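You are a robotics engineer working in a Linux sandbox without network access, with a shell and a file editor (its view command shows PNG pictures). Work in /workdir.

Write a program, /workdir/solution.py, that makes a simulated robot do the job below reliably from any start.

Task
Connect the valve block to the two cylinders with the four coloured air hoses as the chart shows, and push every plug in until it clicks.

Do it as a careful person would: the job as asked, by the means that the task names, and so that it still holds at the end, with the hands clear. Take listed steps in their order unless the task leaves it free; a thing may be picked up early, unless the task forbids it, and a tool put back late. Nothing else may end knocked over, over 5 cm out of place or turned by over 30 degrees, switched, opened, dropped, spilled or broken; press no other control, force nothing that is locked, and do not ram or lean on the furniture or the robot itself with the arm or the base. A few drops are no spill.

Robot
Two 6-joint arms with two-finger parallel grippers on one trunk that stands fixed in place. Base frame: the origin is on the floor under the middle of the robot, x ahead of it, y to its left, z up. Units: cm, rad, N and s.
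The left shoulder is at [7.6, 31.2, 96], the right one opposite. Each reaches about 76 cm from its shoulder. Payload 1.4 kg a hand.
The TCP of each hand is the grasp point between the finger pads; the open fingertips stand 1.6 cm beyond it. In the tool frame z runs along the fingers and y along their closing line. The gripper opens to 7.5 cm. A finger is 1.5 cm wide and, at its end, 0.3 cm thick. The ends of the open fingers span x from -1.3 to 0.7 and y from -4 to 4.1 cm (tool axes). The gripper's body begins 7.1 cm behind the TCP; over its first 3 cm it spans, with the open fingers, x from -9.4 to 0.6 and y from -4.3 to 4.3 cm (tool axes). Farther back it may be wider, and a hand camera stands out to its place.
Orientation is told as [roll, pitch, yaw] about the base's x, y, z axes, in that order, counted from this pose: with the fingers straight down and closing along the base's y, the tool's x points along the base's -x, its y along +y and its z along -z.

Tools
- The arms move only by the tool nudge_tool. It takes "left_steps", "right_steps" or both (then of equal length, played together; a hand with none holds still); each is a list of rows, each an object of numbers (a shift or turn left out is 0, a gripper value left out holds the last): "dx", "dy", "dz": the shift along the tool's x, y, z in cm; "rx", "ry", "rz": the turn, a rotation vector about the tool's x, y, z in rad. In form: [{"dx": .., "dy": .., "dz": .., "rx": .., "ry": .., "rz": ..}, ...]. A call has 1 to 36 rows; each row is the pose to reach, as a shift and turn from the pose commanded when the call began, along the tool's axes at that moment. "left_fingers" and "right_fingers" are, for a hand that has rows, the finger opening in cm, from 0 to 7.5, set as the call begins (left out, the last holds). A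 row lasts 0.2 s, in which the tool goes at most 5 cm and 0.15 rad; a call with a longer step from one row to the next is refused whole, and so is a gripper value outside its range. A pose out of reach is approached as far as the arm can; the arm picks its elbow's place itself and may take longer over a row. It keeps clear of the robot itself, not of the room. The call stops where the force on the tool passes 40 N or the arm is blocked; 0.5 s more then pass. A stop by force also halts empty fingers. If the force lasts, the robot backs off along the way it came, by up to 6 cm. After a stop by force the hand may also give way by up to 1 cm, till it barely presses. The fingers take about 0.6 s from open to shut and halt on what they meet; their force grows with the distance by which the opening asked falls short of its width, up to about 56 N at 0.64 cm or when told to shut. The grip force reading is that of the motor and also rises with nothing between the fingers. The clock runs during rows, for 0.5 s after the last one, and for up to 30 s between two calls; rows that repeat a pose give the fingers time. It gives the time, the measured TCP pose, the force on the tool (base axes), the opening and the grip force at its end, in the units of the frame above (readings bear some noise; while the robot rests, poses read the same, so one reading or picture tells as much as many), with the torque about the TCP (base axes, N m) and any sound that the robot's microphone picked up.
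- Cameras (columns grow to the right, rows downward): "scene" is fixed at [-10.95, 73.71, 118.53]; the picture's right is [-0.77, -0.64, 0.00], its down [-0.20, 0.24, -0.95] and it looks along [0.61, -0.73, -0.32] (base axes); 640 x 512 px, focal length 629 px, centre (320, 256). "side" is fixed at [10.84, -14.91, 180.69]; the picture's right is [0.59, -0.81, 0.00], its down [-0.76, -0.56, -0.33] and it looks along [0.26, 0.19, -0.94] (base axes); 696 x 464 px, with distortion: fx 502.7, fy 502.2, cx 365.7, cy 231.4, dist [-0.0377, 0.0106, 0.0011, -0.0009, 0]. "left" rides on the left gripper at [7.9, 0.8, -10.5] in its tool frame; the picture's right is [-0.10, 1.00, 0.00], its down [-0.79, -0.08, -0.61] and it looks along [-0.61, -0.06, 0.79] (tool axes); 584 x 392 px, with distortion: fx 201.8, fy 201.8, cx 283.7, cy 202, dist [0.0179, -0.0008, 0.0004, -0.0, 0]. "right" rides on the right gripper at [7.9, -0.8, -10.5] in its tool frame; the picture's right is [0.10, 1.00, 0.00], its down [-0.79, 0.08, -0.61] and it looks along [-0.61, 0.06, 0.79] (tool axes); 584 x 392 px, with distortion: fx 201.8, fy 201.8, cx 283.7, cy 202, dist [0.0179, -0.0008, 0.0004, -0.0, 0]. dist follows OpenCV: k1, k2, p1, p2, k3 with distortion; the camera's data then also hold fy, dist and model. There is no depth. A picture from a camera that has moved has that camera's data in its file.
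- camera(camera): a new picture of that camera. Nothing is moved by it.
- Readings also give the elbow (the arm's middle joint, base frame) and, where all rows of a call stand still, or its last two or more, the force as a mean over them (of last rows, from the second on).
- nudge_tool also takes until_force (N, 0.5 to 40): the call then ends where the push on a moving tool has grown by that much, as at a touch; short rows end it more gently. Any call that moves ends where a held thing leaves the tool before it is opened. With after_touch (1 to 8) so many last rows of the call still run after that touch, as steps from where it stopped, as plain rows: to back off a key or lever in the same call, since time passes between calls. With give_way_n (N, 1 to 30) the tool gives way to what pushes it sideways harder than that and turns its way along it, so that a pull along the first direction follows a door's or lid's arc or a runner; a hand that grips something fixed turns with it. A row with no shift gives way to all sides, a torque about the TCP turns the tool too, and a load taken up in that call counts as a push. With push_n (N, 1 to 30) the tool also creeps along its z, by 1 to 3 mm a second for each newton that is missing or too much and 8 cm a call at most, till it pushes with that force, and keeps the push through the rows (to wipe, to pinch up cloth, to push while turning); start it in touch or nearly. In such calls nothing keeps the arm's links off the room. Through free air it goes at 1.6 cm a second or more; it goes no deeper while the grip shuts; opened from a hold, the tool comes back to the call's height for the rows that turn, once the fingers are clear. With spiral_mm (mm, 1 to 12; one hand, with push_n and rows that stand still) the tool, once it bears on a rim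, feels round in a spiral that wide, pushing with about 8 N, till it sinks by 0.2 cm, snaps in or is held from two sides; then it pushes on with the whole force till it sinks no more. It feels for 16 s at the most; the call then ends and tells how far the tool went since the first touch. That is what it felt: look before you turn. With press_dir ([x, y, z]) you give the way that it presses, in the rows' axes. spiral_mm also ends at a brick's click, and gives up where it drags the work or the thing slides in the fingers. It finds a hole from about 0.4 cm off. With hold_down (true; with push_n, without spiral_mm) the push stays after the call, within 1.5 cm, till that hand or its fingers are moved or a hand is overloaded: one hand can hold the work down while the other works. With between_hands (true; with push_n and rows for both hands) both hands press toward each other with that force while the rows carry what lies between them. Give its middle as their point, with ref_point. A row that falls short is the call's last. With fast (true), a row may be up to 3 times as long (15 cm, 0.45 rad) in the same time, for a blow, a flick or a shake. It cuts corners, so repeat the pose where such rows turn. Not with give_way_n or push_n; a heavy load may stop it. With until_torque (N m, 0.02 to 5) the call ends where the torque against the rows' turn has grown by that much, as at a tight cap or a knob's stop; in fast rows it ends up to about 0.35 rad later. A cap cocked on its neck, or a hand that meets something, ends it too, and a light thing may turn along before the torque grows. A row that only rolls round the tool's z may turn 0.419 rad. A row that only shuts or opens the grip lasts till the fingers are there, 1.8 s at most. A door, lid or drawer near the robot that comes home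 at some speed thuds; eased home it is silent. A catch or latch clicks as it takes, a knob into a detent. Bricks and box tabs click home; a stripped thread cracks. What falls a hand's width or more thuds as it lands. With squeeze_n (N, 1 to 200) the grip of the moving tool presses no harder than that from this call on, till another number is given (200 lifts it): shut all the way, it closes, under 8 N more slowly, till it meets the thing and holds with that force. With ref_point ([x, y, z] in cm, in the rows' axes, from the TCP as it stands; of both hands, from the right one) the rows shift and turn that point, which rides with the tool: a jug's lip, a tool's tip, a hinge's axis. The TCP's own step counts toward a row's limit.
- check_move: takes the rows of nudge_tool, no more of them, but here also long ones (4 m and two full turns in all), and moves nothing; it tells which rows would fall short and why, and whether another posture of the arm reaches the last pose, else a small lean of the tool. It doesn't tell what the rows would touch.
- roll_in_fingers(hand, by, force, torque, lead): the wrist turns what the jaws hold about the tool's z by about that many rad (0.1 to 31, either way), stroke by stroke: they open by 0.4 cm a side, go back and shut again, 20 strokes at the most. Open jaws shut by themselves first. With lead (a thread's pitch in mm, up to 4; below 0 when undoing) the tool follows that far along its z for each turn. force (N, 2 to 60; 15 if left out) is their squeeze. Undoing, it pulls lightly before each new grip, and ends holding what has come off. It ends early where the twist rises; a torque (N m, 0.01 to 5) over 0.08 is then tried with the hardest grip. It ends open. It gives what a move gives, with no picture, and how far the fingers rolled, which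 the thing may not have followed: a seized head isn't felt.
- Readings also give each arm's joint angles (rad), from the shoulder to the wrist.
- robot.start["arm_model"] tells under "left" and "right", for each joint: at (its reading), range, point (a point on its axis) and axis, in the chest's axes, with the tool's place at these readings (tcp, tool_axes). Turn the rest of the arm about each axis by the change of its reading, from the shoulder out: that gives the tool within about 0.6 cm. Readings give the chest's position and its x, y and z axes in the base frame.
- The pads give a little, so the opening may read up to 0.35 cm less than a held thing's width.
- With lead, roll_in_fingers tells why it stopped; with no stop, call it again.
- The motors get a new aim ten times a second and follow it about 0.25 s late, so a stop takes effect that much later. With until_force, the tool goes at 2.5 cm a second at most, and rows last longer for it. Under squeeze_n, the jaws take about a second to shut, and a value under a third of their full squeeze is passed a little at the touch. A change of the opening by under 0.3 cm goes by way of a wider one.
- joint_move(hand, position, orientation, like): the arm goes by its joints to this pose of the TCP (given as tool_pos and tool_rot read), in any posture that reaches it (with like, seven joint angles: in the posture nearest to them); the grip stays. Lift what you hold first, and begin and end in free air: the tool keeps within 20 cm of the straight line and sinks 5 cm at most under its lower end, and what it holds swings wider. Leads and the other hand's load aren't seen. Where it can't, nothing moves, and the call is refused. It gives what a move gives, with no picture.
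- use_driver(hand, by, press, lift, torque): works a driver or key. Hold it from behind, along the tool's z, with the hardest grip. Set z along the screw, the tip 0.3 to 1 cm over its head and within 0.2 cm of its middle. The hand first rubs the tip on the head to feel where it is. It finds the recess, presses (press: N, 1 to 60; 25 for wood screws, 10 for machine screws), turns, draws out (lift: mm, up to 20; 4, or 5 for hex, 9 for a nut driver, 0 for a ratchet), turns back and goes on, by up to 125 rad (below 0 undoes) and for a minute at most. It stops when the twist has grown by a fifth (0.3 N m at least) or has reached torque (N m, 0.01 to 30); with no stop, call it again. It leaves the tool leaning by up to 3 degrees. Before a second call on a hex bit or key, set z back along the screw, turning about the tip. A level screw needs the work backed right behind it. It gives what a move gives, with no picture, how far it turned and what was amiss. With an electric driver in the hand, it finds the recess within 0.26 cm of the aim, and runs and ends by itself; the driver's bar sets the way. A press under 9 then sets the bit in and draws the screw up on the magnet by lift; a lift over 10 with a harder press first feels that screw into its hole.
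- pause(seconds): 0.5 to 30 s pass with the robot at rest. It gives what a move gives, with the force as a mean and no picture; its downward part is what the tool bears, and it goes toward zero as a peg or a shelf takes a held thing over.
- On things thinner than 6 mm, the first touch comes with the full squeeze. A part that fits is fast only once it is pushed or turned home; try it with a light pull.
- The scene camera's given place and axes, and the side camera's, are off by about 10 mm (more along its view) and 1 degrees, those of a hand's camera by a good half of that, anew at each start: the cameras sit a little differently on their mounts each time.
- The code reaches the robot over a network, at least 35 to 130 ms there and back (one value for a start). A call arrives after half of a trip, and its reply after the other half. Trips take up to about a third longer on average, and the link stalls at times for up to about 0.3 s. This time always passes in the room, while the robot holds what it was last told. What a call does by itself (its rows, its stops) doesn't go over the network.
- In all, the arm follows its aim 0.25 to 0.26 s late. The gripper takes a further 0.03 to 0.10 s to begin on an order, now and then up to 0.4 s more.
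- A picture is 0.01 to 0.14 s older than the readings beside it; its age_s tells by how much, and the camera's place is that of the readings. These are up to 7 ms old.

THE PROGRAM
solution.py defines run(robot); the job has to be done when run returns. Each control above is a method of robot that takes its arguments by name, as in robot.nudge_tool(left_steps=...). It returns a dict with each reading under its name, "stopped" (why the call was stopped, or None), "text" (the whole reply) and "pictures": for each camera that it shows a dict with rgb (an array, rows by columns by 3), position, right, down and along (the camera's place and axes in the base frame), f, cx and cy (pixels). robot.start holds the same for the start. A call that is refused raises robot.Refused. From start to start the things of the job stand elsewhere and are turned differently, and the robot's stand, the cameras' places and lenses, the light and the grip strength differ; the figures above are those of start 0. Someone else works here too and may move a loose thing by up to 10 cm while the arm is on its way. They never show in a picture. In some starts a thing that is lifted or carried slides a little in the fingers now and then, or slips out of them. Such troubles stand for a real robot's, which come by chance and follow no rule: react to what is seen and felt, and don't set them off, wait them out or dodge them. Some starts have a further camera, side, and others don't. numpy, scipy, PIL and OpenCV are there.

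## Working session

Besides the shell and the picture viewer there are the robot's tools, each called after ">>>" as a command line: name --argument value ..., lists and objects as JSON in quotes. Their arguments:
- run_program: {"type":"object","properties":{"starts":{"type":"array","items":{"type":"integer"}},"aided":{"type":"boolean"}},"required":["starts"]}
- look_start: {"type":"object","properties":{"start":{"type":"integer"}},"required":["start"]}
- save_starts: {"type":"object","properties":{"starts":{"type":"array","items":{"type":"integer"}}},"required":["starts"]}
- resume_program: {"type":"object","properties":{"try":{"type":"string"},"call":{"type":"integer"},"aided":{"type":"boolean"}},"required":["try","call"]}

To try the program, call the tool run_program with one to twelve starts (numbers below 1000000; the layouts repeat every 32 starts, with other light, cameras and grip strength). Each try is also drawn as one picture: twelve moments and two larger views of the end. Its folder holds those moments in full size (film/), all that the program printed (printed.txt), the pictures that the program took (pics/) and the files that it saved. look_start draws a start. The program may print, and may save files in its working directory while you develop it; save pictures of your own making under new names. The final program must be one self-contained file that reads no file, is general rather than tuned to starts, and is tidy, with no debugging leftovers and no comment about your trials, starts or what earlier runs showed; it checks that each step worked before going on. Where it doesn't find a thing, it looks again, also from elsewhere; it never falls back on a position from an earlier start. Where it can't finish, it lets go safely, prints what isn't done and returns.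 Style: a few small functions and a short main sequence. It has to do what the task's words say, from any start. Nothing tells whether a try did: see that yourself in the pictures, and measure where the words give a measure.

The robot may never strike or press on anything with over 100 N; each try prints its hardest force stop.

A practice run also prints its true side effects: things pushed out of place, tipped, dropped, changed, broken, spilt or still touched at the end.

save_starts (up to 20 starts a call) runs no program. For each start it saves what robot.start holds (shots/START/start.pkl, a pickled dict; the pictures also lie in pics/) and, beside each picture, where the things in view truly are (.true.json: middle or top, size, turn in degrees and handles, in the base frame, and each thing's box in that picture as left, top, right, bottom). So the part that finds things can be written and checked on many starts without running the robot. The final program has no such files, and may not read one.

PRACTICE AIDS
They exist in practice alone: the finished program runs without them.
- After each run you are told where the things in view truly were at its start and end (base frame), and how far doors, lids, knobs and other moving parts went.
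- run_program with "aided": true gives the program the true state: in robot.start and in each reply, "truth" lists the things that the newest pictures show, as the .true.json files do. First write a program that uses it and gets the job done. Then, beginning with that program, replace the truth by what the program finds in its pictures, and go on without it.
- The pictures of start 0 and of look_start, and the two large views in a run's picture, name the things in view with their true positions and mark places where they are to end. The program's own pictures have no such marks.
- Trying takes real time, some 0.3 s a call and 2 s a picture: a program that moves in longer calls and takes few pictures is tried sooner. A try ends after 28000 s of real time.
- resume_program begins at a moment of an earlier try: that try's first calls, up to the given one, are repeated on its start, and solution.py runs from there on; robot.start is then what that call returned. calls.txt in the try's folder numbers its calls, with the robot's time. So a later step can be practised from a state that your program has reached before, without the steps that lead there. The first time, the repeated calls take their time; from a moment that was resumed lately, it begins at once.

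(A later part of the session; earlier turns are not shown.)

```bash
cd /workdir; cat dev/src/1_base.py
```

```text
"""Plugs the four air hoses into the valve block and the two cylinders as the chart shows.

Places are in the block's frame, in cm: the origin lies on the table under the middle of the valve
block's face, x points into that face and y to the left. A plug's frame lies in the middle of its
hexagonal body, with x towards its tip.
"""
from collections import Counter, namedtuple
from functools import cached_property
from itertools import groupby, product

import cv2
import numpy as np
from scipy.spatial.transform import Rotation

TABLE = 74.0
PORT_Z = 4.5
PORTS = {'A': 18.8, 'B': 13.2, '1': 6.3, '2': 2.1, '3': -2.1, '4': -6.3, 'C': -13.2, 'D': -18.8}
HUES = {'red': (1, 14), 'yellow': (49, 9), 'green': (140, 25), 'blue': (221, 13), 'brass': (38, 14)}
COLOURS = ('red', 'yellow', 'green', 'blue')
PLUG_Z, PLUG_TIP = 0.9, 3.4
DOWN = np.diag([-1.0, 1.0, -1.0])


class Unfinished(Exception):
    """The job cannot go on."""


class Mishap(Exception):
    """What a hand holds has left its fingers, or is caught somewhere."""


# ---------------------------------------------------------------- geometry

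def spin(turn):
    return cv2.Rodrigues(np.asarray(turn, float))[0]


def frame(pos=(0, 0, 0), turn=(0, 0, 0)):
    T = np.eye(4)
    T[:3, :3], T[:3, 3] = spin(turn), pos
    return T


def inv(T):
    back = np.eye(4)
    back[:3, :3], back[:3, 3] = T[:3, :3].T, -T[:3, 3] @ T[:3, :3]
    return back


def apply(T, points):
    return np.asarray(points, float) @ T[:3, :3].T + T[:3, 3]


def shift(x):
    return frame(x[:3], x[3:6])


def gap(A, B):
    """The shift and turn from pose A to pose B, in A's axes."""
    D = inv(A) @ B
    return np.r_[D[:3, 3], Rotation.from_matrix(D[:3, :3]).as_rotvec()]


def hinge(point, turn):
    T = frame(turn=turn)
    T[:3, 3] = point - T[:3, :3] @ point
    return T


def heading(T):
    return np.arctan2(T[1, 0], T[0, 0])


def pitch(T):
    return np.arcsin(T[2, 0])


def distance(A, B):
    return np.linalg.norm(A[:3, 3] - B[:3, 3])


def posed(pos, yaw, tilt=0.0):
    return frame(pos, (0, 0, yaw)) @ frame(turn=(0, -tilt, 0))


def hand_pose(pos, yaw, lean):
    """The fingers point down, leaning by `lean` towards the direction `yaw`."""
    T = posed(pos, yaw, lean)
    T[:3, :3] = T[:3, :3] @ DOWN
    return T


def unit(v):
    return v / (np.linalg.norm(v, axis=-1, keepdims=True) + 1e-9)


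def solve(residual, n, steps=6, eps=1e-3, trust=None):
    """Least squares over n unknowns that are scaled to a prior of mean 0 and spread 1.

    With `trust`, the residual comes in rows, and those much longer than 1 lose their weight.
    """
    z = np.zeros(n)
    for _ in range(steps):
        r = residual(z)
        weights = 1 if trust is None else (trust / np.sqrt(1 + (r ** 2).sum(1)))[:, None]
        J = np.array([(weights * (residual(z + d) - r)).ravel() / eps for d in np.eye(n) * eps]).T
        information = J.T @ J + np.eye(n)
        step = np.linalg.solve(information, J.T @ (weights * r).ravel() + z)
        z = z - step
        if abs(step).max() < 0.01:
            break
    return z, information


# ---------------------------------------------------------------- pictures

class Picture:
    """A white-balanced picture with its lens; `pose` is the camera's place in the block's frame."""

    def __init__(self, raw):
        self.K = np.array([[raw['f'], 0, raw['cx']], [0, raw.get('fy', raw['f']), raw['cy']], [0, 0, 1.0]])
        self.dist = np.array(raw.get('dist', np.zeros(5)), float)
        rgb = raw['rgb'].astype(np.float32)
        grey = rgb.mean(2)
        self.rgb = rgb / np.median(rgb[(np.ptp(rgb, axis=2) < 0.3 * grey) & (grey > np.percentile(grey, 40))], axis=0)
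        u, _, v = np.linalg.svd(np.array([raw['right'], raw['down'], raw['along']], float).T)
        self.read = frame(raw['position'])
        self.read[:3, :3] = u @ v
        self.pose = self.tool = None

    def pixels(self, points):
        """Projects points given in the camera's frame."""
        x, y = np.moveaxis(points[..., :2] / np.maximum(points[..., 2:], 1e-3), -1, 0)
        k1, k2, p1, p2, k3 = self.dist
        r = np.minimum(x * x + y * y, 6)
        g = 1 + r * (k1 + r * (k2 + r * k3))
        flat = np.stack([x * g + 2 * p1 * x * y + p2 * (r + 2 * x * x), y * g + p1 * (r + 2 * y * y) + 2 * p2 * x * y], -1)
        return flat * self.K.diagonal()[:2] + self.K[:2, 2]

    def on_plane(self, pixels, z):
        """Where the pixels' rays meet the level plane at height z, and at which depth."""
        rays = cv2.undistortPoints(np.array(pixels, float).reshape(-1, 1, 2), self.K, self.dist)[:, 0]
        rays = np.c_[rays, np.ones(len(rays))] @ self.pose[:3, :3].T
        depth = (z - self.pose[2, 3]) / np.minimum(rays[:, 2], -1e-3)
        return self.pose[:3, 3] + rays * depth[:, None], depth

    def sample(self, points, image=None):
        """The picture's values at a two-dimensional array of points given in the camera's frame."""
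        return pick_up(self.rgb if image is None else image, self.pixels(points))

    @cached_property
    def maps(self):
        """For each hose colour, brass and black: its share in each pixel."""
        rgb = cv2.GaussianBlur(self.rgb, (0, 0), 0.5)
        top, chroma = rgb.max(2), np.ptp(rgb, axis=2)
        hue = cv2.cvtColor(rgb, cv2.COLOR_RGB2HSV)[..., 0]
        vivid = np.clip((chroma / (top + 0.08) - 0.3) / 0.1, 0, 1)
        maps = {'black': np.clip((0.5 - top) / 0.15, 0, 1) * np.clip((0.2 - chroma) / 0.08, 0, 1)}
        for name, (middle, width) in HUES.items():
            like = np.clip((width - abs((hue - middle + 180) % 360 - 180)) / 4 + 0.5, 0, 1)
            peak = cv2.dilate(like * vivid * chroma, np.ones((5, 5), np.uint8))
            maps[name] = like * np.clip(2 * chroma / np.maximum(peak, 0.1) - 0.5, 0, 1) * np.clip(peak / 0.1 - 0.5, 0, 1)
        return maps

    @cached_property
    def others(self):
        """For each hose colour: where the other hoses show. For None: where any hose does."""
        return {colour: cv2.dilate(np.max([self.maps[name] for name in COLOURS if name != colour], axis=0), np.ones((3, 3)))
                for colour in (*COLOURS, None)}


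def pick_up(image, pixels, how=cv2.INTER_LINEAR):
    return cv2.remap(image, pixels.astype(np.float32), None, how)


# ---------------------------------------------------------------- the block's face

BODIES = (('CLAMP', 16, 5.0, 4.2, (0.27, 0.27, 0.27)), ('VALVES', 0, 8.9, 4.5, (1.0, 1.0, 1.0)), ('LIFT', -16, 5.0, 2.5, (0.33, 0.58, 0.64)))
MARKS = ([(y, PORT_Z, 1.2, 1.2) for y in PORTS.values()] + [(y, PORT_Z + 2.3, 1.1, 1.1) for y in PORTS.values()]
         + [(body[1] + d, PORT_Z - 3.2, 1.3, 0.9) for body in BODIES for d in (-2.8, 0, 2.8)])


def draw_face(scale, n=40):
    """The front of the valve block and the cylinders, at `scale` pixels a cm."""
    image = np.full((round(9.5 * n), 44 * n, 3), 0.85, np.float32)

    def at(y, z):
        return int(round((22 - y) * n - 0.5)), int(round((8.5 - z) * n - 0.5))

    def plate(y, z, w, h, colour):
        cv2.rectangle(image, at(y + w / 2, z + h / 2), at(y - w / 2, z - h / 2), colour, -1)

    def write(text, y, z, w, h):
        ink = cv2.putText(np.zeros((120, 100 * len(text)), np.uint8), text, (10, 100), cv2.FONT_HERSHEY_SIMPLEX, 3, 255, 12)
        a, b, c, d = cv2.boundingRect(ink)
        ink = cv2.resize(ink[b:b + d, a:a + c], (round(w * n), round(h * n)), interpolation=cv2.INTER_AREA)
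        u, v = at(y + w / 2, z + h / 2)
        image[v:v + ink.shape[0], u:u + ink.shape[1]] *= 1 - 0.8 * ink[..., None] / 255

    for name, y, half, width, colour in BODIES:
        plate(y, 4, 2 * half, 8, colour)
        plate(y, PORT_Z - 3.15, 7, 1.35, (1.25,) * 3)
        write(name, y, PORT_Z - 3.15, width, 0.85)
    for name, y in PORTS.items():
        plate(y, PORT_Z + 2.3, 1.7, 1.7, (1.3,) * 3)
        write(name, y, PORT_Z + 2.3, 0.75 if name.isdigit() else 1.0, 1.1)
        ring = [at(y + 1.1 * np.sin(a), PORT_Z + 1.1 * np.cos(a)) for a in np.arange(6) * np.pi / 3]
        cv2.fillPoly(image, [np.array(ring)], (1.0, 0.78, 0.36))
        cv2.circle(image, at(y, PORT_Z), round(0.6 * n), (1.0 if name.isdigit() else 0.6,) * 3, -1)
        cv2.circle(image, at(y, PORT_Z), round(0.42 * n), (0.22,) * 3, -1)
    return cv2.resize(image, (44 * scale, round(9.5 * scale)), interpolation=cv2.INTER_AREA)


FACE = cv2.GaussianBlur(draw_face(10), (0, 0), 0.8)


def face_grid(scale, margin_y, margin_z):
    y = 22 + margin_y - (np.arange(round((44 + 2 * margin_y) * scale)) + 0.5) / scale
    z = 8.5 + margin_z - (np.arange(round((9.5 + 2 * margin_z) * scale)) + 0.5) / scale
    Y, Z = np.meshgrid(y, z)
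    return np.stack([0 * Y, Y, Z], -1)


def search_face(pic):
    """The block's rough pose in the camera's frame, from a search over the table."""
    face, grid, blurred = cv2.GaussianBlur(draw_face(2), (0, 0), 0.5), face_grid(2, 20, 12), cv2.GaussianBlur(pic.rgb, (0, 0), 1.3)
    found = []
    for x in np.arange(41, 66, 1.5):
        for yaw in np.radians(np.arange(-20, 21, 5)):
            for roll in np.radians(np.arange(-6, 7, 3)):
                T = inv(pic.read) @ frame((x, 0, TABLE), (roll, 0, yaw))
                _, score, _, (u, v) = cv2.minMaxLoc(cv2.matchTemplate(pic.sample(apply(T, grid), blurred), face, cv2.TM_CCOEFF_NORMED))
                found.append((score, T @ frame((0, 20 - u / 2, 12 - v / 2))))
    return max(found, key=lambda f: f[0])[1]


def summit(a, b, c):
    return 0.5 * (a - c) / (a - 2 * b + c - 1e-9)


def match_marks(pic, T, reach):
    """The ports, labels and plates that show within `reach` of where T puts them, and their pixels."""
    n = round(10 * reach)
    flat = pic.sample(apply(T, face_grid(10, n / 10, n / 10)))
    marks, seen = [], []
    for y, z, w, h in MARKS:
        a, b, c, d = (round(10 * v) for v in (22 - y - w, 22 - y + w, 8.5 - z - h, 8.5 - z + h))
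        scores = cv2.matchTemplate(flat[c:d + 2 * n, a:b + 2 * n], FACE[c:d, a:b], cv2.TM_CCOEFF_NORMED)
        _, score, _, (u, v) = cv2.minMaxLoc(scores)
        if score > 0.6 and 0 < u < 2 * n and 0 < v < 2 * n:
            marks.append((0, y, z))
            seen.append((0, y - (u + summit(*scores[v, u - 1:u + 2]) - n) / 10, z - (v + summit(*scores[v - 1:v + 2, u]) - n) / 10))
    return np.reshape(marks, (-1, 3)), pic.pixels(apply(T, np.reshape(seen, (-1, 3))))


def track_face(pic, guess, spread, reaches):
    """The marks of the face that agree on one camera pose near the guess, and their pixels."""
    T, spread = guess, np.repeat(spread, 3)
    for reach in reaches:
        marks, pixels = match_marks(pic, T, reach)
        if len(marks) < 4:
            return marks, pixels
        z, _ = solve(lambda z: (pic.pixels(apply(shift(z * spread) @ guess, marks)) - pixels) / (0.4 + reach / 2), 6, 15, trust=1.5)
        T = shift(z * spread) @ guess
    good = np.linalg.norm(pic.pixels(apply(T, marks)) - pixels, axis=1) < 1.3
    return marks[good], pixels[good]


# ---------------------------------------------------------------- the chart

def chart_rows(pic):
    """The colours of the thin upright lines on white, from left to right, along rows across the chart."""
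    y, z = np.meshgrid(np.arange(40, -40, -0.2), np.arange(0, 30, 0.2))
    for slope in np.arange(-0.15, 0.16, 0.03):
        points = apply(inv(pic.pose), np.stack([20 + 0.4 * z, y, z + slope * y], -1))
        paper = cv2.morphologyEx(pic.sample(points).min(2), cv2.MORPH_CLOSE, np.ones((1, 9))) > 0.8
        shares = np.array([np.full(y.shape, 0.3)] + [pic.sample(points, pic.maps[colour]) * paper for colour in COLOURS])
        for row in shares.argmax(0):
            runs = [(COLOURS[k - 1], len(list(run))) for k, run in groupby(row) if k]
            if all(width < 7 for _, width in runs):
                yield tuple(colour for colour, _ in runs)


def read_wiring(pic):
    """Each colour's two ports. The chart draws the ports in a row, in the order of the block, with a line under each."""
    votes = Counter(row for row in chart_rows(pic) if sorted(row) == sorted(2 * COLOURS)).most_common(2) + [(None, 0)] * 2
    if votes[0][1] >= 4 + 3 * votes[1][1]:
        return {colour: sorted(port for port, line in zip(PORTS, votes[0][0]) if line == colour) for colour in COLOURS}
```

```bash
cd /workdir; cat dev/src/2_plug.py
```

```text
# ---------------------------------------------------------------- plugs in pictures

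def ring(x, radius, sides):
    a = np.arange(sides) * 2 * np.pi / sides
    return np.c_[np.full(sides, x), radius * np.cos(a), radius * np.sin(a)]


PARTS = [np.r_[ring(back, radius, sides), ring(front, radius, sides)]
         for back, front, radius, sides in ((1.2, 1.8, 0.92, 6), (-1.2, 1.2, 1.02, 6), (-2.0, -1.2, 0.47, 10), (-3.2, -2.0, 0.3, 8))]
SOLID = np.r_[PARTS[0], PARTS[1], ring(PLUG_TIP, 0.43, 6)]
SWOLLEN = np.diag([1.2, 1.45, 1.45, 1])


def cover(corners, pixels, blur):
    hull = corners[cv2.convexHull(corners.astype(np.float32), returnPoints=False)[:, 0]]
    normals = unit((np.roll(hull, -1, axis=0) - hull)[:, ::-1] * [1, -1])
    outside = (normals @ pixels.T - (normals * hull).sum(1)[:, None]).max(0) + 0.24
    return np.clip(0.5 - outside / blur, 0, 1)


def render(pic, T, pixels, blur=2):
    """The shares of nut, body, boot and hose in each pixel, for a plug at T in the camera's frame."""
    shares = np.array([cover(pic.pixels(apply(T, part)), pixels, blur) for part in PARTS])
    free = np.ones(len(pixels))
    for k in (3, 2, 1, 0) if T[:3, 0] @ T[:3, 3] > 0 else (0, 1, 2, 3):
        shares[k] = np.minimum(shares[k], free)
        free -= shares[k]
    return shares


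Patch = namedtuple('Patch', 'pixels own brass black open')


def patch_round(pic, colour, T, stride):
    """The pixels round a plug, their colours, and how far they are not hidden by other hoses."""
    middle, radius = pic.pixels(T[:3, 3]), min(90, 2.7 * pic.K[0, 0] * np.linalg.norm(T[:3, 3]) / T[2, 3] ** 2)
    v, u = np.mgrid[:pic.rgb.shape[0]:stride, :pic.rgb.shape[1]:stride]
    near = np.hypot(u - middle[0], v - middle[1]) < radius
    u, v = u[near], v[near]
    own, brass, black = (pic.maps[name][v, u] for name in (colour, 'brass', 'black'))
    if colour == 'yellow':
        own = np.maximum(own, brass)
    return Patch(np.c_[u, v], own, brass, black, 1 - 0.8 * pic.others[colour][v, u] * (1 - np.maximum(own, brass)))


def misfit(pic, colour, T, patch, blur=2):
    nut, body, boot, hose = render(pic, T, patch.pixels, blur)
    if colour == 'yellow':
        errors = nut + body + hose - patch.own, 0.3 * nut * np.clip(patch.own - 2 * patch.brass + 0.5, 0, 1)
    else:
        errors = body + hose - patch.own, 0.7 * (nut - patch.brass)
    return (*errors, 0.7 * boot * (1 - patch.black)) * patch.open


def fit_outline(pic, colour, T, spread):
    """Moves a plug, given in the camera's frame, onto its colours: the share left unexplained, and its pose."""
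    def residual(z):
        moved = T @ shift(z * spread)
        sunk = min(0, apply(pic.pose @ moved, SOLID)[:, 2].min())
        return np.r_[stride * misfit(pic, colour, moved, patch, blur).ravel(), 15 * sunk]
    for blur, stride in ((6, 2), (3, 2), (2, 1)):
        patch = patch_round(pic, colour, T, stride)
        T = T @ shift(solve(residual, 6, 10, 1e-2)[0] * spread)
    unexplained = (misfit(pic, colour, T, patch) ** 2).sum(0) @ render(pic, T @ SWOLLEN, patch.pixels).sum(0)
    return (unexplained + 1) / (render(pic, T, patch.pixels)[:2].sum(0) @ patch.open + 0.1), T


def inside_plug(points):
    x, y, z = np.moveaxis(points, -1, 0)
    across = np.where(x > -1.2, np.maximum(abs(z), 0.866 * abs(y) + 0.5 * abs(z)), np.hypot(y, z))
    return across < np.select([x > 1.8, x > 1.2, x > -1.2], [0, 0.8, 0.88], 0.46)


def plug_edges():
    """Points on the body's rear and long edges and round the boot, and the edges' directions there."""
    rear, boot = ring(-1.2, 1.022, 6), ring(-1.2, 0.465, 20)
    starts, runs = np.r_[rear, rear], np.r_[np.roll(rear, 1, axis=0) - rear, [(2.4, 0, 0)] * 6]
    points = np.concatenate([starts + t * runs for t in (0.2, 0.4, 0.6, 0.8)] + [boot])
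    return points, np.concatenate([runs] * 4 + [np.cross((1, 0, 0), boot)])


def find_edges(pic, T, reach):
    """For the plug's edge points in view: the nearest edge in the picture, its normal and its weight."""
    points, runs = plug_edges()
    sight = np.array([0.05, 0.2, 0.4, 0.7, 1, 1.5, 2, 3])[:, None, None] * unit(inv(T)[:3, 3] - points)
    seen = ~inside_plug(points + sight).any(0)
    pixels = pic.pixels(apply(T, points[seen]))
    along = unit(pic.pixels(apply(T, (points + 0.05 * runs)[seen])) - pixels)
    normals, steps = along[:, ::-1] * [1, -1], np.arange(-reach - 0.5, reach + 0.6, 0.25)
    profile = sum(pick_up(pic.rgb, (pixels + k * along)[:, None] + steps[:, None] * normals[:, None], cv2.INTER_CUBIC) for k in (-1, 0, 1)) / 3
    slope = np.linalg.norm(profile[:, 4:] - profile[:, :-4], axis=2)
    best, top = slope.argmax(1), slope.max(1)
    peak = np.clip(slope - 0.7 * top[:, None], 0, None) * (abs(np.arange(slope.shape[1]) - best[:, None]) < 5)
    offset = peak @ steps[2:-2] / (peak.sum(1) + 1e-9)
    weights = np.minimum(top / 0.15, 1) * (best > 0) * (best < slope.shape[1] - 1)
    return points[seen], pixels + offset[:, None] * normals, normals, weights


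def fit_edges(pic, start, spread):
    """Moves a plug, given in the camera's frame, onto its edges: the share of them that fits, and its pose."""
    T = start
    for reach in (3, 2, 1.5, 1.5):
        points, pixels, normals, weights = find_edges(pic, T, reach)

        def errors(T):
            return ((pic.pixels(apply(T, points)) - pixels) * normals).sum(1)
        T = start @ shift(spread * solve(lambda z: errors(start @ shift(z * spread))[:, None] / (0.2 * reach), 6, 10, trust=weights)[0])
    return np.mean(weights * np.exp(-(errors(T) / 0.5) ** 2)), T


def on_table(pic, places):
    """Which places lie on the open table, and not under the block or behind the chart as the camera sees it."""
    (x, y, _), eye = places.T, pic.pose[:3, 3]
    behind = (x > 19) & (abs(eye[1] + (y - eye[1]) * (19 - eye[0]) / np.maximum(x - eye[0], 0.1)) < 25)
    return (x > -26) & (x < 34) & (abs(y) < 70) & ~behind & ~((x > 0.5) & (x < 6) & (abs(y) < 20))


def thick_spots(pic, colour):
    """Places on the table where the colour is as broad as a plug, the broadest first."""
    own = pic.maps[colour]
    bridged = np.minimum(cv2.morphologyEx(own, cv2.MORPH_CLOSE, np.ones((11, 11))), pic.others[colour])
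    width = cv2.distanceTransform((np.maximum(own, bridged) > 0.5).astype(np.uint8), cv2.DIST_L2, 5)
    ridge = (width > cv2.dilate(width, np.ones((3, 3))) - 0.6) & (width > 2.2)
    v, u = np.add(np.nonzero(ridge[15:-15, 15:-15]), 15)
    if not len(u):
        return []
    places, depth = pic.on_plane(np.c_[u, v], PLUG_Z)
    radius, spots = width[v, u] * depth / pic.K[0, 0] * on_table(pic, places), []
    for k in np.argsort(-radius):
        if 0.55 < radius[k] < 2.2 and depth[k] < 55 and all(np.linalg.norm(places[k] - spot) > 1.5 for spot in spots):
            spots.append(places[k])
    return spots


def fit_spot(pic, colour, spot):
    """The plug that fits best at a spot on the table, or on the hoses there: its misfit and its pose."""
    guesses = [inv(pic.pose) @ posed(spot, yaw) for yaw in np.radians(np.arange(0, 360, 20))]
    patch = patch_round(pic, colour, guesses[0], 1)
    best = np.argmin([(misfit(pic, colour, guess, patch) ** 2).sum() for guess in guesses])
    fits = [fit_outline(pic, colour, guesses[k], np.array([1, 1, 0.5, 0.1, 0.06, 0.4])) for k in (best, best - 9)]
    error, T = min(fits, key=lambda fit: fit[0])
    return error, pic.pose @ T


def hose_points(pic, colour):
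    """Poses along the middle of the hose, about 1 cm apart, as if it lay on the table."""
    width = cv2.distanceTransform((pic.maps[colour] > 0.5).astype(np.uint8), cv2.DIST_L2, 5)
    v, u = np.nonzero((width > 1.3) & (width > cv2.dilate(width, np.ones((3, 3))) - 0.4))
    if not len(u):
        return []
    places, depth = pic.on_plane(np.c_[u, v], 0.5)
    places = places[on_table(pic, places) & (depth < 40) & (width[v, u] * depth / pic.K[0, 0] < 0.6)]
    yaws, poses = np.radians(np.arange(-90, 90, 6)), []
    lines = np.linspace(-1.6, 1.6, 9)[:, None] * np.c_[np.cos(yaws), np.sin(yaws), 0 * yaws][:, None]
    for place in places[np.unique(places.round(), axis=0, return_index=True)[1]]:
        along = pic.sample(apply(inv(pic.pose), place + lines), np.minimum(width, 3) / 3).mean(1)
        if along.max() > 0.45:
            poses.append(posed(place, yaws[along.argmax()]))
    return poses


def clutter(pic, image, T, inner, outer=2.2):
    """The share of the table round T that is taken up, on both sides from `inner` to `outer`."""
    x, y = np.meshgrid(np.linspace(-1.6, 1.2, 8), [s * v for s in (-1, 1) for v in np.linspace(inner, outer, 10)])
    flat = apply(posed((*T[:2, 3], 0), heading(T)), np.stack([x, y, 0 * x], -1))
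    return max(pic.sample(apply(inv(pic.pose), flat + (0, 0, z)), image).mean() for z in (0.5, 1.5))


def lies_across(pic, upper, lower):
    """Whether one hose hides a short stretch of another that runs on beyond it."""
    line = np.outer(np.arange(-3.5, 3.5, 0.1), (1, 0, 0))
    for T in hose_points(pic, lower):
        own, over = (pic.sample(apply(inv(pic.pose) @ T, line)[None], pic.maps[colour])[0] > 0.5 for colour in (lower, upper))
        if np.sum(over & (own.cumsum() > 2) & (own.cumsum() < own.sum() - 2)) > 2:
            return True
    return False


def is_clear(pic, plug):
    """Whether no hose and no other plug lies where the fingers would come down."""
    outline = pic.pixels(apply(inv(pic.pose) @ plug @ SWOLLEN, np.concatenate(PARTS[:2])))
    return clutter(pic, cv2.fillConvexPoly(pic.others[None].copy(), cv2.convexHull(outline.astype(np.int32)), 0), plug, 1.3) < 0.08
```

```bash
cd /workdir; cat dev/src/3_arm.py
```

```text
# ---------------------------------------------------------------- an arm and its camera

class Arm:
    """One arm, with a running estimate of where the block is and of how its own readings err.

    The estimate holds the block's x, y, yaw, height and two tilts, five joint offsets, the sag of
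    three joints, and the shift and turn of the camera on its mount.
    """
    MEAN = np.r_[47.5, 0, 0, 0, 0, 0, -0.014, 0.008, 0, 0, 0, 0.012, -0.002, 0.01, np.zeros(6)]
    SPREAD = np.r_[20, 20, 0.3, 0.4, 0.005, 0.005, 0.012, 0.012, 0.05, 0.035, 0.06, 0.004, 0.004, 0.006, 0.5, 0.5, 1.0, 0.007, 0.007, 0.007]
    PLAY = np.array([0.1, 0.1, 0.1, 0.004, 0.004, 0.004])
    STIFFNESS = np.array([8000, 8000, 8000, 1000, 1000, 1000])

    def __init__(self, robot, name, readings):
        self.robot, self.name, self.readings = robot, name, readings
        self.side = 1 if name == 'left' else -1
        model, chest = robot.start['arm_model'][name], np.array(robot.start['chest position'])
        self.used = [j for j, axis in enumerate(model['axis']) if np.any(axis)]
        self.axes = unit(np.array(model['axis'])[self.used])
        self.points = np.array(model['point'])[self.used] + chest
        self.zero = np.array(model['at'])[self.used]
        self.limits = np.array(model['range'])[self.used]
        self.limits[2, 0] = 0.5
        self.rest = frame(chest + model['tcp'], Rotation.from_matrix(np.transpose(model['tool_axes'])).as_rotvec())
        self.mount = frame((7.92, 0.77 * self.side, -10.42))
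        self.mount[:3, :3] = self.read_pose()[:3, :3].T @ Picture(robot.start['pictures'][name]).read[:3, :3]
        self.x, self.root = self.MEAN.copy(), np.diag(self.SPREAD)
        self.aim, self.other, self.held = self.read_pose(), None, None
        self.parked = self.clicked = False

    def get(self, key):
        return np.array(self.readings[f'{self.name}_{key}'])

    def joints(self):
        return self.get('joint angles')[self.used]

    def read_pose(self):
        T = frame(self.get('tool_pos'))
        T[:3, :3] = Rotation.from_euler('xyz', self.get('tool_rot')).as_matrix() @ DOWN
        return T

    def forward(self, q):
        """The tool's pose, the joints' axes and a point on each, in the base frame."""
        T, axes, points = np.eye(4), [], []
        for axis, point, angle in zip(self.axes, self.points, q - self.zero):
            axes.append(T[:3, :3] @ axis)
            points.append(apply(T, point))
            T = T @ hinge(point, axis * angle)
        return T @ self.rest, np.array(axes), np.array(points)

    def inverse(self, T, margin=0.0):
        """The joint angles nearest to a pose in the base frame, and whether they reach it."""
        swing = np.arctan2(*(T[:2, 3] - self.points[0, :2])[::-1]) - np.arctan2(*(self.points[3, :2] - self.points[0, :2])[::-1])
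        q = np.array([self.zero[0] + self.axes[0, 2] * swing, 0.7, 1.6, 0.4, 1.57, 0])
        for _ in range(25):
            F, axes, points = self.forward(q)
            error = np.r_[T[:3, 3] - F[:3, 3], 20 * F[:3, :3] @ gap(F, T)[3:]]
            if np.linalg.norm(error) < 0.03:
                return q, True
            J = np.r_[np.cross(axes, F[:3, 3] - points).T, 20 * axes.T]
            step = np.linalg.solve(J.T @ J + np.eye(6), J.T @ error)
            q = np.clip(q + step / max(1, 2 * abs(step).max()), self.limits[:, 0] + margin, self.limits[:, 1] - margin)
        return q, False

    def correction(self, x, links):
        """Takes a pose as the motors read it to where it truly is in the block's frame."""
        F, axes, points = links
        load = np.cross(0.6 * points[4] + 0.4 * F[:3, 3] - points, axes)[:, 2] / 30
        T = inv(frame((x[0], x[1], TABLE + x[3]), (x[4], x[5], x[2])))
        for axis, point, angle in zip(axes[1:], points[1:], x[6:11] + np.r_[x[11:14], 0, 0] * load[1:]):
            T = T @ hinge(point, axis * angle)
        return T

    def eye(self, x=None):
        return self.mount @ shift((self.x if x is None else x)[14:])

    def pose(self):
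        return self.correction(self.x, self.forward(self.joints())) @ self.read_pose()

    def to_read(self, T):
        """The pose that the motors must read for the tool to be at T."""
        q = self.joints()
        for _ in range(2):
            q, _ = self.inverse(inv(self.correction(self.x, self.forward(q))) @ T)
        return inv(self.correction(self.x, self.forward(q))) @ T

    def reaches(self, T):
        return self.inverse(self.to_read(T), 0.12)[1]

    def bearing(self, place):
        """The direction in which the shoulder sees a place."""
        return np.arctan2(*(np.add(place[:2], self.x[:2]) - self.points[0, :2])[::-1]) - self.x[2]

    def follow(self, path, fingers=None, **options):
        """Sends the commanded pose through poses in the base frame, one row each; tells whether nothing stopped it."""
        if fingers is not None:
            options[self.name + '_fingers'] = float(fingers)
        for k in range(0, len(path), 36):
            rows = [dict(zip(('dx', 'dy', 'dz', 'rx', 'ry', 'rz'), gap(self.aim, T).tolist())) for T in path[k:k + 36]]
            reply = self.robot.nudge_tool(**{self.name + '_steps': rows}, **options)
            self.readings.update(reply)
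            self.clicked |= 'snap' in str(reply.get('heard'))
            self.aim = self.read_pose() if reply['stopped'] else path[k:k + 36][-1]
            if self.held is not None and ('left the tool' in str(reply['stopped']) or self.get('grip_width') < 0.1):
                raise Mishap
            if reply['stopped']:
                return False
        return True

    def go_read(self, *goals, step=3.5, **options):
        """Moves in straight lines through free air; tells whether nothing stopped the arm."""
        self.aim, self.parked = self.read_pose(), False
        path = [self.aim]
        for goal in goals:
            legs = [goal]
            if np.linalg.norm(gap(path[-1], goal)[3:]) > 1.5:
                legs.insert(0, self.forward((self.inverse(path[-1])[0] + self.inverse(goal)[0]) / 2)[0])
                legs[0][:3, 3] = (path[-1][:3, 3] + goal[:3, 3]) / 2
            for leg in legs:
                last, d = path[-1], gap(path[-1], leg)
                n = int(np.ceil(max(np.linalg.norm(d[:3]) / step, np.linalg.norm(d[3:]) / min(0.13, 0.05 * step), 0.5)))
                path += [last @ shift(d * k / n) for k in range(1, n + 1)]
        done = self.follow(path[1:], **options)
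        self.aim = self.read_pose()
        if not done and self.held is not None:
            raise Mishap
        return done

    def go(self, *goals, **options):
        return self.go_read(*map(self.to_read, goals), **options)

    def travel(self, goal, **options):
        """Moves to a pose by a way that passes over the block and the hoses."""
        self.other.park()
        return self.go(above(self.pose()), above(goal), goal, **options)

    def park(self):
        if not self.parked:
            self.go_read(above(self.read_pose(), TABLE + 17), hand_pose((32, 34 * self.side, 98), 0, 0.2), hand_pose((28, 46 * self.side, 99), 0, 0))
            self.parked = True

    def grip(self):
        """Shuts the fingers softly, then squeezes with all their force; gives the width of what they hold."""
        self.follow([self.aim], fingers=0, squeeze_n=6)
        self.follow([self.aim], squeeze_n=200)
        return float(self.get('grip_width'))

    def strained(self, read, force):
        """The pose to command so that the soft joints stay at `read` and the held plug pushes with `force`."""
        q, _ = self.inverse(read)
        F, axes, points = self.forward(q)
        tip = F @ self.held @ frame((PLUG_TIP, 0, 0))
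        torque = np.cross(axes, tip[:3, 3] - points) @ (tip[:3, :3] @ force)
        return read @ inv(F) @ self.forward(q + torque / self.STIFFNESS)[0]

    def learn(self, residual, extra=0):
        """Updates the estimate with a measurement; `extra` counts unknowns of that measurement alone."""
        n = len(self.x)
        z, information = solve(lambda z: residual(self.x + self.root @ z[:n], z[n:]), n + extra)
        self.x = self.x + self.root @ z[:n]
        self.root = self.root @ np.linalg.cholesky(np.linalg.inv(information)[:n, :n])
        return z[n:]

    def look(self, search=False):
        """Takes a picture and places it, by the block's face where that is in view."""
        pic = Picture(self.robot.camera(camera=self.name)['pictures'][self.name])
        links, read, play = self.forward(self.joints()), pic.read @ inv(self.mount), np.zeros(6)

        def tool(x, play):
            return self.correction(x, links) @ read @ shift(play * self.PLAY)
        if search:
            marks, pixels = track_face(pic, search_face(pic), (3, 0.15), (1.6, 0.7, 0.4))
        else:
            marks, pixels = track_face(pic, inv(tool(self.x, play) @ self.eye()), (0.7, 0.02), (1.0, 0.5))
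        pic.marks = len(marks)
        if pic.marks >= 7:
            play = self.learn(lambda x, play: (pic.pixels(apply(inv(tool(x, play) @ self.eye(x)), marks)) - pixels).ravel() / 0.4, 6)
        pic.tool = tool(self.x, play)
        pic.pose = pic.tool @ self.eye()
        return pic


def above(T, height=16.5):
    return frame((0, 0, max(0, height - T[2, 3]))) @ T


def find_fingertip(bright, pixel, down, k=4):
    side = np.array([-down[1], down[0]])
    a, b = np.meshgrid(np.arange(-28, 28, 1 / k), np.arange(-45, 28, 1 / k))
    patch = pick_up(bright, pixel + a[..., None] * side + b[..., None] * down, cv2.INTER_CUBIC)
    level = (np.percentile(patch[:20 * k], 8) + np.percentile(patch[-15 * k:], 30)) / 2
    _, labels, stats, _ = cv2.connectedComponentsWithStats((patch < level).astype(np.uint8))
    finger = labels == 1 + np.argmax(stats[1:, 4] * (stats[1:, 1] == 0))
    row = np.nonzero(finger.sum(1) >= 1.5 * k)[0][-1]
    return pixel + (np.nonzero(finger[row - k:row + 1])[1].mean() / k - 28) * side + (row / k - 45) * down


def learn_fingertips(arm, pics):
    """Ties the camera to the open fingers, which stay dark while the background changes."""
    bright = np.sort([pic.rgb.max(2) for pic in pics], axis=0)[-2]
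    tips = [(0.62, s * (arm.get('grip_width') / 2 + 0.15), 1.22) for s in (-1, 1)]

    def project(x):
        return pics[0].pixels(apply(inv(arm.eye(x)), tips))
    guess = project(arm.x)
    seen = np.array([find_fingertip(bright, pixel, unit(guess[1] - guess[0])[::-1] * [1, -1]) for pixel in guess])
    arm.learn(lambda x, _: (project(x) - seen).ravel() / 0.3)


def calibrate(arm):
    """Finds the block, then views it in several postures to learn the arm's errors."""
    s = arm.side
    arm.other.park()
    for place in ((34, 8 * s, 93), (30, 0, 95), (32, 16 * s, 97), (34, -6 * s, 92)):
        arm.go_read(hand_pose((32, 25 * s, 98), 0, 0.3), hand_pose(place, 0, 0.55), fingers=7.5)
        pics = [arm.look(search=True)]
        if pics[0].marks >= 7:
            break
    else:
        raise Unfinished('the valve block was not found')
    for x, y, z, yaw, lean in ((-10, 2, 14, 0, 0.1), (-11, -4, 12, 0.4, 0.6), (-9, 4, 9, 0, 0.55), (-10, 16, 12, -0.45, 0.3), (-13, 18, 16, 0.1, -0.1), (-12, 24, 14, -0.3, 0.7)):
        arm.go(hand_pose((x, s * y - arm.x[1] / 2, z), s * yaw, lean))
        pics.append(arm.look())
    learn_fingertips(arm, pics)
```

```bash
cd /workdir; sed -n 1,290p dev/src/4_job.py
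```

```text
# ---------------------------------------------------------------- planning

Plan = namedtuple('Plan', 'arm plug grip port')
OPENING = 3.1
LEANS = 0.3, 0.45, 0.6, 0.15, 0, 0.75, -0.2
TURNS = 0, 0.4, -0.4, 0.7, -0.7, np.pi, np.pi + 0.5, np.pi - 0.5


class Job:
    """The arms, which ports each hose belongs in, which are done and where the hoses were last seen."""

    def __init__(self, robot):
        readings = dict(robot.start)
        self.arms = [Arm(robot, name, readings) for name in ('left', 'right')]
        self.arms[0].other, self.arms[1].other = self.arms[::-1]
        self.wiring, self.seated, self.seen, self.failed = {}, [], {}, []
        self.picture = None

    def open_ports(self, colour):
        """The hose's empty ports, the valve's first."""
        return [port for port in self.wiring[colour] if port not in self.seated]

    def overlap(self, points):
        """How deep the points lie in the table, the block, the chart or a seated plug."""
        boxes = [(-0.3, 6.5, 0, 21.4, 8.4), (0.3, 6.5, 0, 19.5, 13), (16, 45, 0, 26, 8), (20, 45, 0, 26, 29), (-99, 99, 0, 99, -0.2)]
        boxes += [box for port in self.seated for box in ((-3.1, 0, PORTS[port], 1.0, 5.4), (-6, 0, PORTS[port], 0.5, 4.8))]
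        x, y, z = points.T
        return max(np.min([x - x0, x1 - x, half - abs(y - middle), top - z], axis=0).max() for x0, x1, middle, half, top in boxes)

    def fits(self, arm, T, slack=0.0, opening=OPENING):
        """Whether the arm reaches this pose and its hand can come down to it without touching anything."""
        return self.overlap(apply(T, hand_hull(opening))) < slack and arm.reaches(T)

    def can_take(self, arm, plug, grip, slack=0.0):
        """Whether the hand fits there, and has not just failed there twice."""
        T = above(plug, PLUG_Z) @ grip
        return sum(np.linalg.norm(gap(T, tried) * [1, 1, 1, 4, 4, 4]) < 1.2 for tried in self.failed) < 2 and self.fits(arm, T, slack)


def hand_hull(opening):
    """Points that fill the fingers, the room between them, the gripper's body and the camera."""
    z = np.linspace(1.2, -6.5, 14)
    front, thick = np.interp(-z, (-1.2, 3.5, 5.5), (-0.5, -4.8, -9.2)), np.interp(-z, (-1.2, 2, 5), (0.3, 0.7, 2.1))
    fingers = [np.c_[0.7 + a * (front - 0.7), b * (opening / 2 + thick), z] for a in np.linspace(0, 1, 5) for b in np.linspace(-1, 1, 7)]
    body = [(x, y, -7) for x in (-9.4, -5, 0.8) for y in (-4.5, -2, 0, 2, 4.5)]
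    camera = [(x, y, z) for x, z in ((6.2, -9.2), (9.6, -9.2), (10.5, -12.5)) for y in (-3, -1, 1, 3)]
    return np.concatenate(fingers + [body, camera])


def grip_for(lean, turn=0.0, back=0.1, aside=0.0):
    """The hand's pose in a plug's frame."""
    return frame(turn=(0, 0, turn)) @ hand_pose((-back - 0.6 * lean, aside, 0.7), 0, lean)


def port_pose(port, depth=1.6, offset=(0, 0)):
    """A plug's pose on a port's axis with its tip that deep."""
    return frame((depth - PLUG_TIP, PORTS[port] + offset[0], PORT_Z + offset[1]))


def levelled(T):
    return posed(T[:3, 3], heading(T), pitch(T))


def next_plug(job, colour, plugs):
    """The plug that belongs in the hose's next port, so that its two legs will not cross."""
    ports = job.open_ports(colour)
    if len(plugs) < 2:
        return plugs
    ahead = plugs[0][:3, 0] + plugs[1][:3, 0]
    left_first = sorted(plugs, key=lambda plug: ahead[1] * plug[0, 3] - ahead[0] * plug[1, 3])
    return [left_first[PORTS[ports[0]] < PORTS[ports[1]]]]


def nearest_first(job, place):
    return sorted(job.arms, key=lambda arm: -arm.side * (place[1] + arm.x[1]))


def reaches_port(arm, port, grip):
    return arm.reaches(port_pose(port) @ grip) and arm.reaches(port_pose(port, -4) @ grip)


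def plan_insertion(job, port, plugs):
    """A grip with which one arm takes a plug from the table straight into the port."""
    grips = [grip_for(lean, 0, back, aside) for aside in (0, 0.3, -0.3) for back in (0.1, 0.4) for lean in (0.65, 0.75, 0.58)]
    grips += [grip_for(lean, 0, 0.2) for lean in (0.85, 0.95)]
    for plug, slack, arm, grip in product(plugs, (-0.15, 0.15), nearest_first(job, (0, PORTS[port])), grips):
        if job.can_take(arm, plug, grip, slack) and reaches_port(arm, port, grip):
            return Plan(arm, plug, grip, port)


def plan_move(job, plugs):
    """Any grip on a plug's body, to lay it in a better place."""
    for turn, lean, plug in product(TURNS, LEANS, plugs):
        for arm in nearest_first(job, plug[:2, 3]):
            if job.can_take(arm, plug, grip_for(lean, turn)):
                return Plan(arm, plug, grip_for(lean, turn), None)


def plan_tug(job, colour, pic, plugs):
    """A grip on a free stretch of the hose itself: as near to a plug as may be."""
    wishes = [(plug, plug @ frame((-4.5, 0, 0))) for plug in plugs]
    options = []
    for point in hose_points(pic, colour):
        cost, ahead = abs(point[0, 3] + 14), 13
        if wishes:
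            plug, wish = min(wishes, key=lambda pair: distance(pair[1], point))
            point = point @ frame(turn=(0, 0, np.pi * (gap(point, plug)[0] < 0)))
            cost, ahead = distance(wish, point) + abs(gap(plug, point)[1]) + abs(gap(point, plug)[1]), distance(plug, point)
        seated_leg = any(abs(point[1, 3] - PORTS[port]) < 3 and point[0, 3] > -14 for port in job.wiring[colour] if port in job.seated)
        cost += 60 * clutter(pic, pic.others[None], point, 0.9) + 5 * seated_leg
        options += [(cost + 5 * abs(turn), point @ frame((ahead, 0, 0.4)), ahead, turn) for turn in TURNS[:6] if ahead > 3.4]
    for (_, plug, ahead, turn), lean in product(sorted(options, key=lambda option: option[0]), LEANS[:5]):
        grip = hand_pose((-ahead, 0, 0.5), turn, lean)
        for arm in nearest_first(job, plug[:2, 3]):
            if job.can_take(arm, plug, grip):
                return Plan(arm, plug, grip, None)


def plan_step(job, colour, pic, plugs):
    """What to do next with a hose: plug it in if possible, else lay it down better."""
    ports, wanted = job.open_ports(colour), next_plug(job, colour, plugs)

    def clear(plugs):
        return [plug for plug in plugs if len(ports) == 1 or is_clear(pic, plug)]
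    return (plan_insertion(job, ports[0], clear(wanted)) or plan_move(job, clear(plugs)) or plan_tug(job, colour, pic, plugs)
            or plan_insertion(job, ports[0], wanted) or plan_move(job, plugs))


def rest_place(job, colour, arm, grip, target):
    """A free spot from where a hand can take the plug into its port, and where the hose does not spring away."""
    ports, ends = job.open_ports(colour), [PORTS[port] for port in job.wiring[colour]]
    takers = [taker for taker in job.arms if reaches_port(taker, ports[0], grip_for(0.75))]
    if len(ports) == 1:
        span = 2 * PORTS[ports[0]] - sum(ends)
        target = -3.2 - 0.2 * abs(span), PORTS[ports[0]] - 0.37 * span
    elif not target:
        target = (-4, 31 * arm.side) if arm in takers else (-8, np.mean(ends))
    places = [posed((target[0] + dx, target[1] + dy, PLUG_Z + 0.2), yaw)
              for dx in (0, -3, 4, 8) for dy in np.arange(-12, 12.1, 1.5) for yaw in (0, -0.5, 0.5, -1.1, 1.1, -1.7, 1.7)]

    def cost(place):
        crowded = clutter(job.picture, job.picture.others[colour], place, 0, 3.2)
        return np.hypot(*(place[:2, 3] - target)) + 8 * abs(heading(place)) + 50 * crowded
    places = [place for place in sorted(places, key=cost)
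              if (place @ grip)[0, 3] > -19 and abs(place[1, 3]) < 50 and job.overlap(apply(place, ring(4, 1, 6) * [1, 2, 1])) < 0]
    for picky, place in product((True, False), places):
        if job.fits(arm, place @ grip) and (not picky or any(job.fits(taker, place @ grip_for(0.65)) for taker in takers)):
            return place
    return posed((*(arm.pose() @ inv(grip))[:2, 3], PLUG_Z + 0.2), heading(arm.pose() @ inv(grip)))


# ---------------------------------------------------------------- finding the plugs

def free_plugs(job, pic, colour):
    """The plugs of this colour that lie on the table in the picture, the surest first."""
    found, elsewhere = [], [port_pose(port) for port in job.wiring[colour] if port in job.seated]
    elsewhere += [arm.pose() @ arm.held for arm in job.arms if arm.held is not None]
    for spot in thick_spots(pic, colour):
        sight = unit(spot - pic.pose[:3, 3])
        if all(np.linalg.norm(np.cross(plug[:3, 3] - spot, sight)) > 1.6 for plug in elsewhere):
            error, plug = fit_spot(pic, colour, spot)
            if error < 0.3:
                found.append((error, levelled(plug)))
    plugs = [plug for _, plug in sorted(found, key=lambda f: f[0])]
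    return [plug for k, plug in enumerate(plugs) if all(distance(plug, surer) > 1.7 for surer in plugs[:k])][:len(job.open_ports(colour))]


def view(job, place, height, arms=None):
    """Brings a camera over a place and takes a picture, if either arm can."""
    for back, lean in ((3, 0.15), (8, 0.4), (15, 0.65)):
        for arm in arms or sorted(nearest_first(job, place), key=lambda arm: arm.parked):
            yaw = arm.bearing(place) / 2
            T = posed((*place[:2], 0), yaw) @ hand_pose((-back, 0, height), 0, lean)
            if job.fits(arm, T, opening=7.5):
                arm.travel(T, fingers=7.5)
                return arm.look()


def study(job, colour):
    """Views the place where a hose was seen from up to three sides: the picture with the most free plugs, and those."""
    place, best = job.seen.pop(colour), (None, [])
    for offset, height in (((0, 0), 13), ((-4, 3), 15), ((3, -3), 17)):
        pic = view(job, place + offset, height)
        plugs = free_plugs(job, pic, colour) if pic else []
        if len(plugs) > len(best[1]):
            best = pic, plugs
            place = job.seen[colour] = np.mean([plug[:2, 3] for plug in plugs], axis=0)
        if len(plugs) == len(job.open_ports(colour)):
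            break
    return best


def locate(job, colour):
    """A close picture of a hose and its free plugs. It begins where they were last seen, then searches the table."""
    last = job.seen.get(colour, np.zeros(2))
    places = sorted(product((-18, -6, 10), (-38, -20, 0, 20, 38)), key=lambda place: np.hypot(*(last - place)))
    hose = []
    for k, place in enumerate([None] + places):
        if place:
            pic = view(job, place, 19)
            note_hoses(job, pic, [colour])
            hose = max(hose, hose_points(pic, colour) if pic else [], key=len)
        if colour in job.seen:
            pic, plugs = study(job, colour)
            if plugs:
                return pic, plugs
        if k >= 6 and len(hose) > 12:
            break
    return view(job, np.median([T[:2, 3] for T in hose], axis=0), 16) if hose else None, []


def note_hoses(job, pic, colours):
    for colour in colours if pic else ():
        plugs = free_plugs(job, pic, colour)
        if plugs:
            job.seen[colour] = np.mean([plug[:2, 3] for plug in plugs], axis=0)


def refind(pic, colour, plug, turning):
    """The plug's pose from a close picture, or None where it no longer lies there."""
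    error, T = fit_outline(pic, colour, inv(pic.pose) @ plug, np.r_[1, 1, 0.7, turning * np.array([0.2, 0.15, 0.3])])
    if error < 0.7:
        return levelled(pic.pose @ T)


# ---------------------------------------------------------------- handling

def lever(grip):
    """How far from the plug's middle a grip lies."""
    return np.linalg.norm(grip[:2, 3])


def stance(job, plan, plug):
    """The hand's pose for a plug that is now seen better; it leans as planned where the block demands that."""
    options = [above(posed(plug[:3, 3], heading(plug), tilt), PLUG_Z) @ plan.grip
               for tilt in np.linspace(pitch(plug), max(pitch(plug), pitch(plan.plug)), 4)]
    return next((T for T in options if job.fits(plan.arm, T, 0.15)), options[-1])


def close_in(job, colour, plan):
    """Lowers the open hand towards the plug, keeping it in view; gives its pose unless it is gone."""
    arm, plug = plan.arm, plan.plug
    for rise, turning in ((8, 1), (4, 1), (1.5, 0)):
        T = frame(rise * ((0, 0, 1) - plug[:3, 0] / 4)) @ stance(job, plan, plug)
        (arm.travel if rise == 8 else arm.go)(T, fingers=OPENING)
        plug = refind(arm.look(), colour, plug, turning)
        if plug is None or not job.fits(arm, stance(job, plan, plug), 0.45):
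            return None
        if rise == 4 and abs(pitch(plug)) < 0.08:
            plug = posed(plug[:3, 3], heading(plug))
    return plug


def take(job, colour, plan):
    """Grips the plug or its hose as planned; tells whether it is held."""
    arm, plug, grip, port = plan
    if lever(grip) < 1.5:
        plug, widths = close_in(job, colour, plan), (1.5, 2.2)
    else:
        arm.travel(above(plug @ grip, 6), fingers=OPENING)
        widths = 0.15, 0.8
    if plug is not None and arm.go(stance(job, plan, plug), step=0.4):
        width = arm.grip()
        arm.held = inv(arm.pose()) @ plug
        if widths[0] < width < widths[1] and (port is None or measure_held(arm, colour, True)):
            return True
    job.failed.append(above(plan.plug, PLUG_Z) @ grip)
    let_go(arm)
    return False


def unrolled(held):
    """A plug's pose in the hand without its roll, which does not matter to a port."""
    ahead = unit(held[:3, 0])
    up = unit(np.cross(ahead, (0, 1, 0)))
    T = frame(held[:3, 3])
    T[:3, :3] = np.c_[ahead, np.cross(up, ahead), up]
    return T


def measure_held(arm, colour, fresh=False):
    """Updates the held plug's pose in the hand from a new picture; gives that picture unless the plug is gone."""
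    pic, eye = arm.look(), arm.eye()
    if arm.get('grip_width') < 1.4:
        return None
    if fresh:
        arm.held = unrolled(np.diag([1, 0, 1, 1]) @ arm.held)
    fixed, start = np.array([0.7, 0.15, 0.5, 0.1, 0.008, 0.008]), inv(eye) @ arm.held
    score, T = fit_edges(pic, start, fixed)
    if fresh or score < 0.33 or np.linalg.norm(pic.pixels(T[:3, 3]) - pic.pixels(start[:3, 3])) > 2:
```

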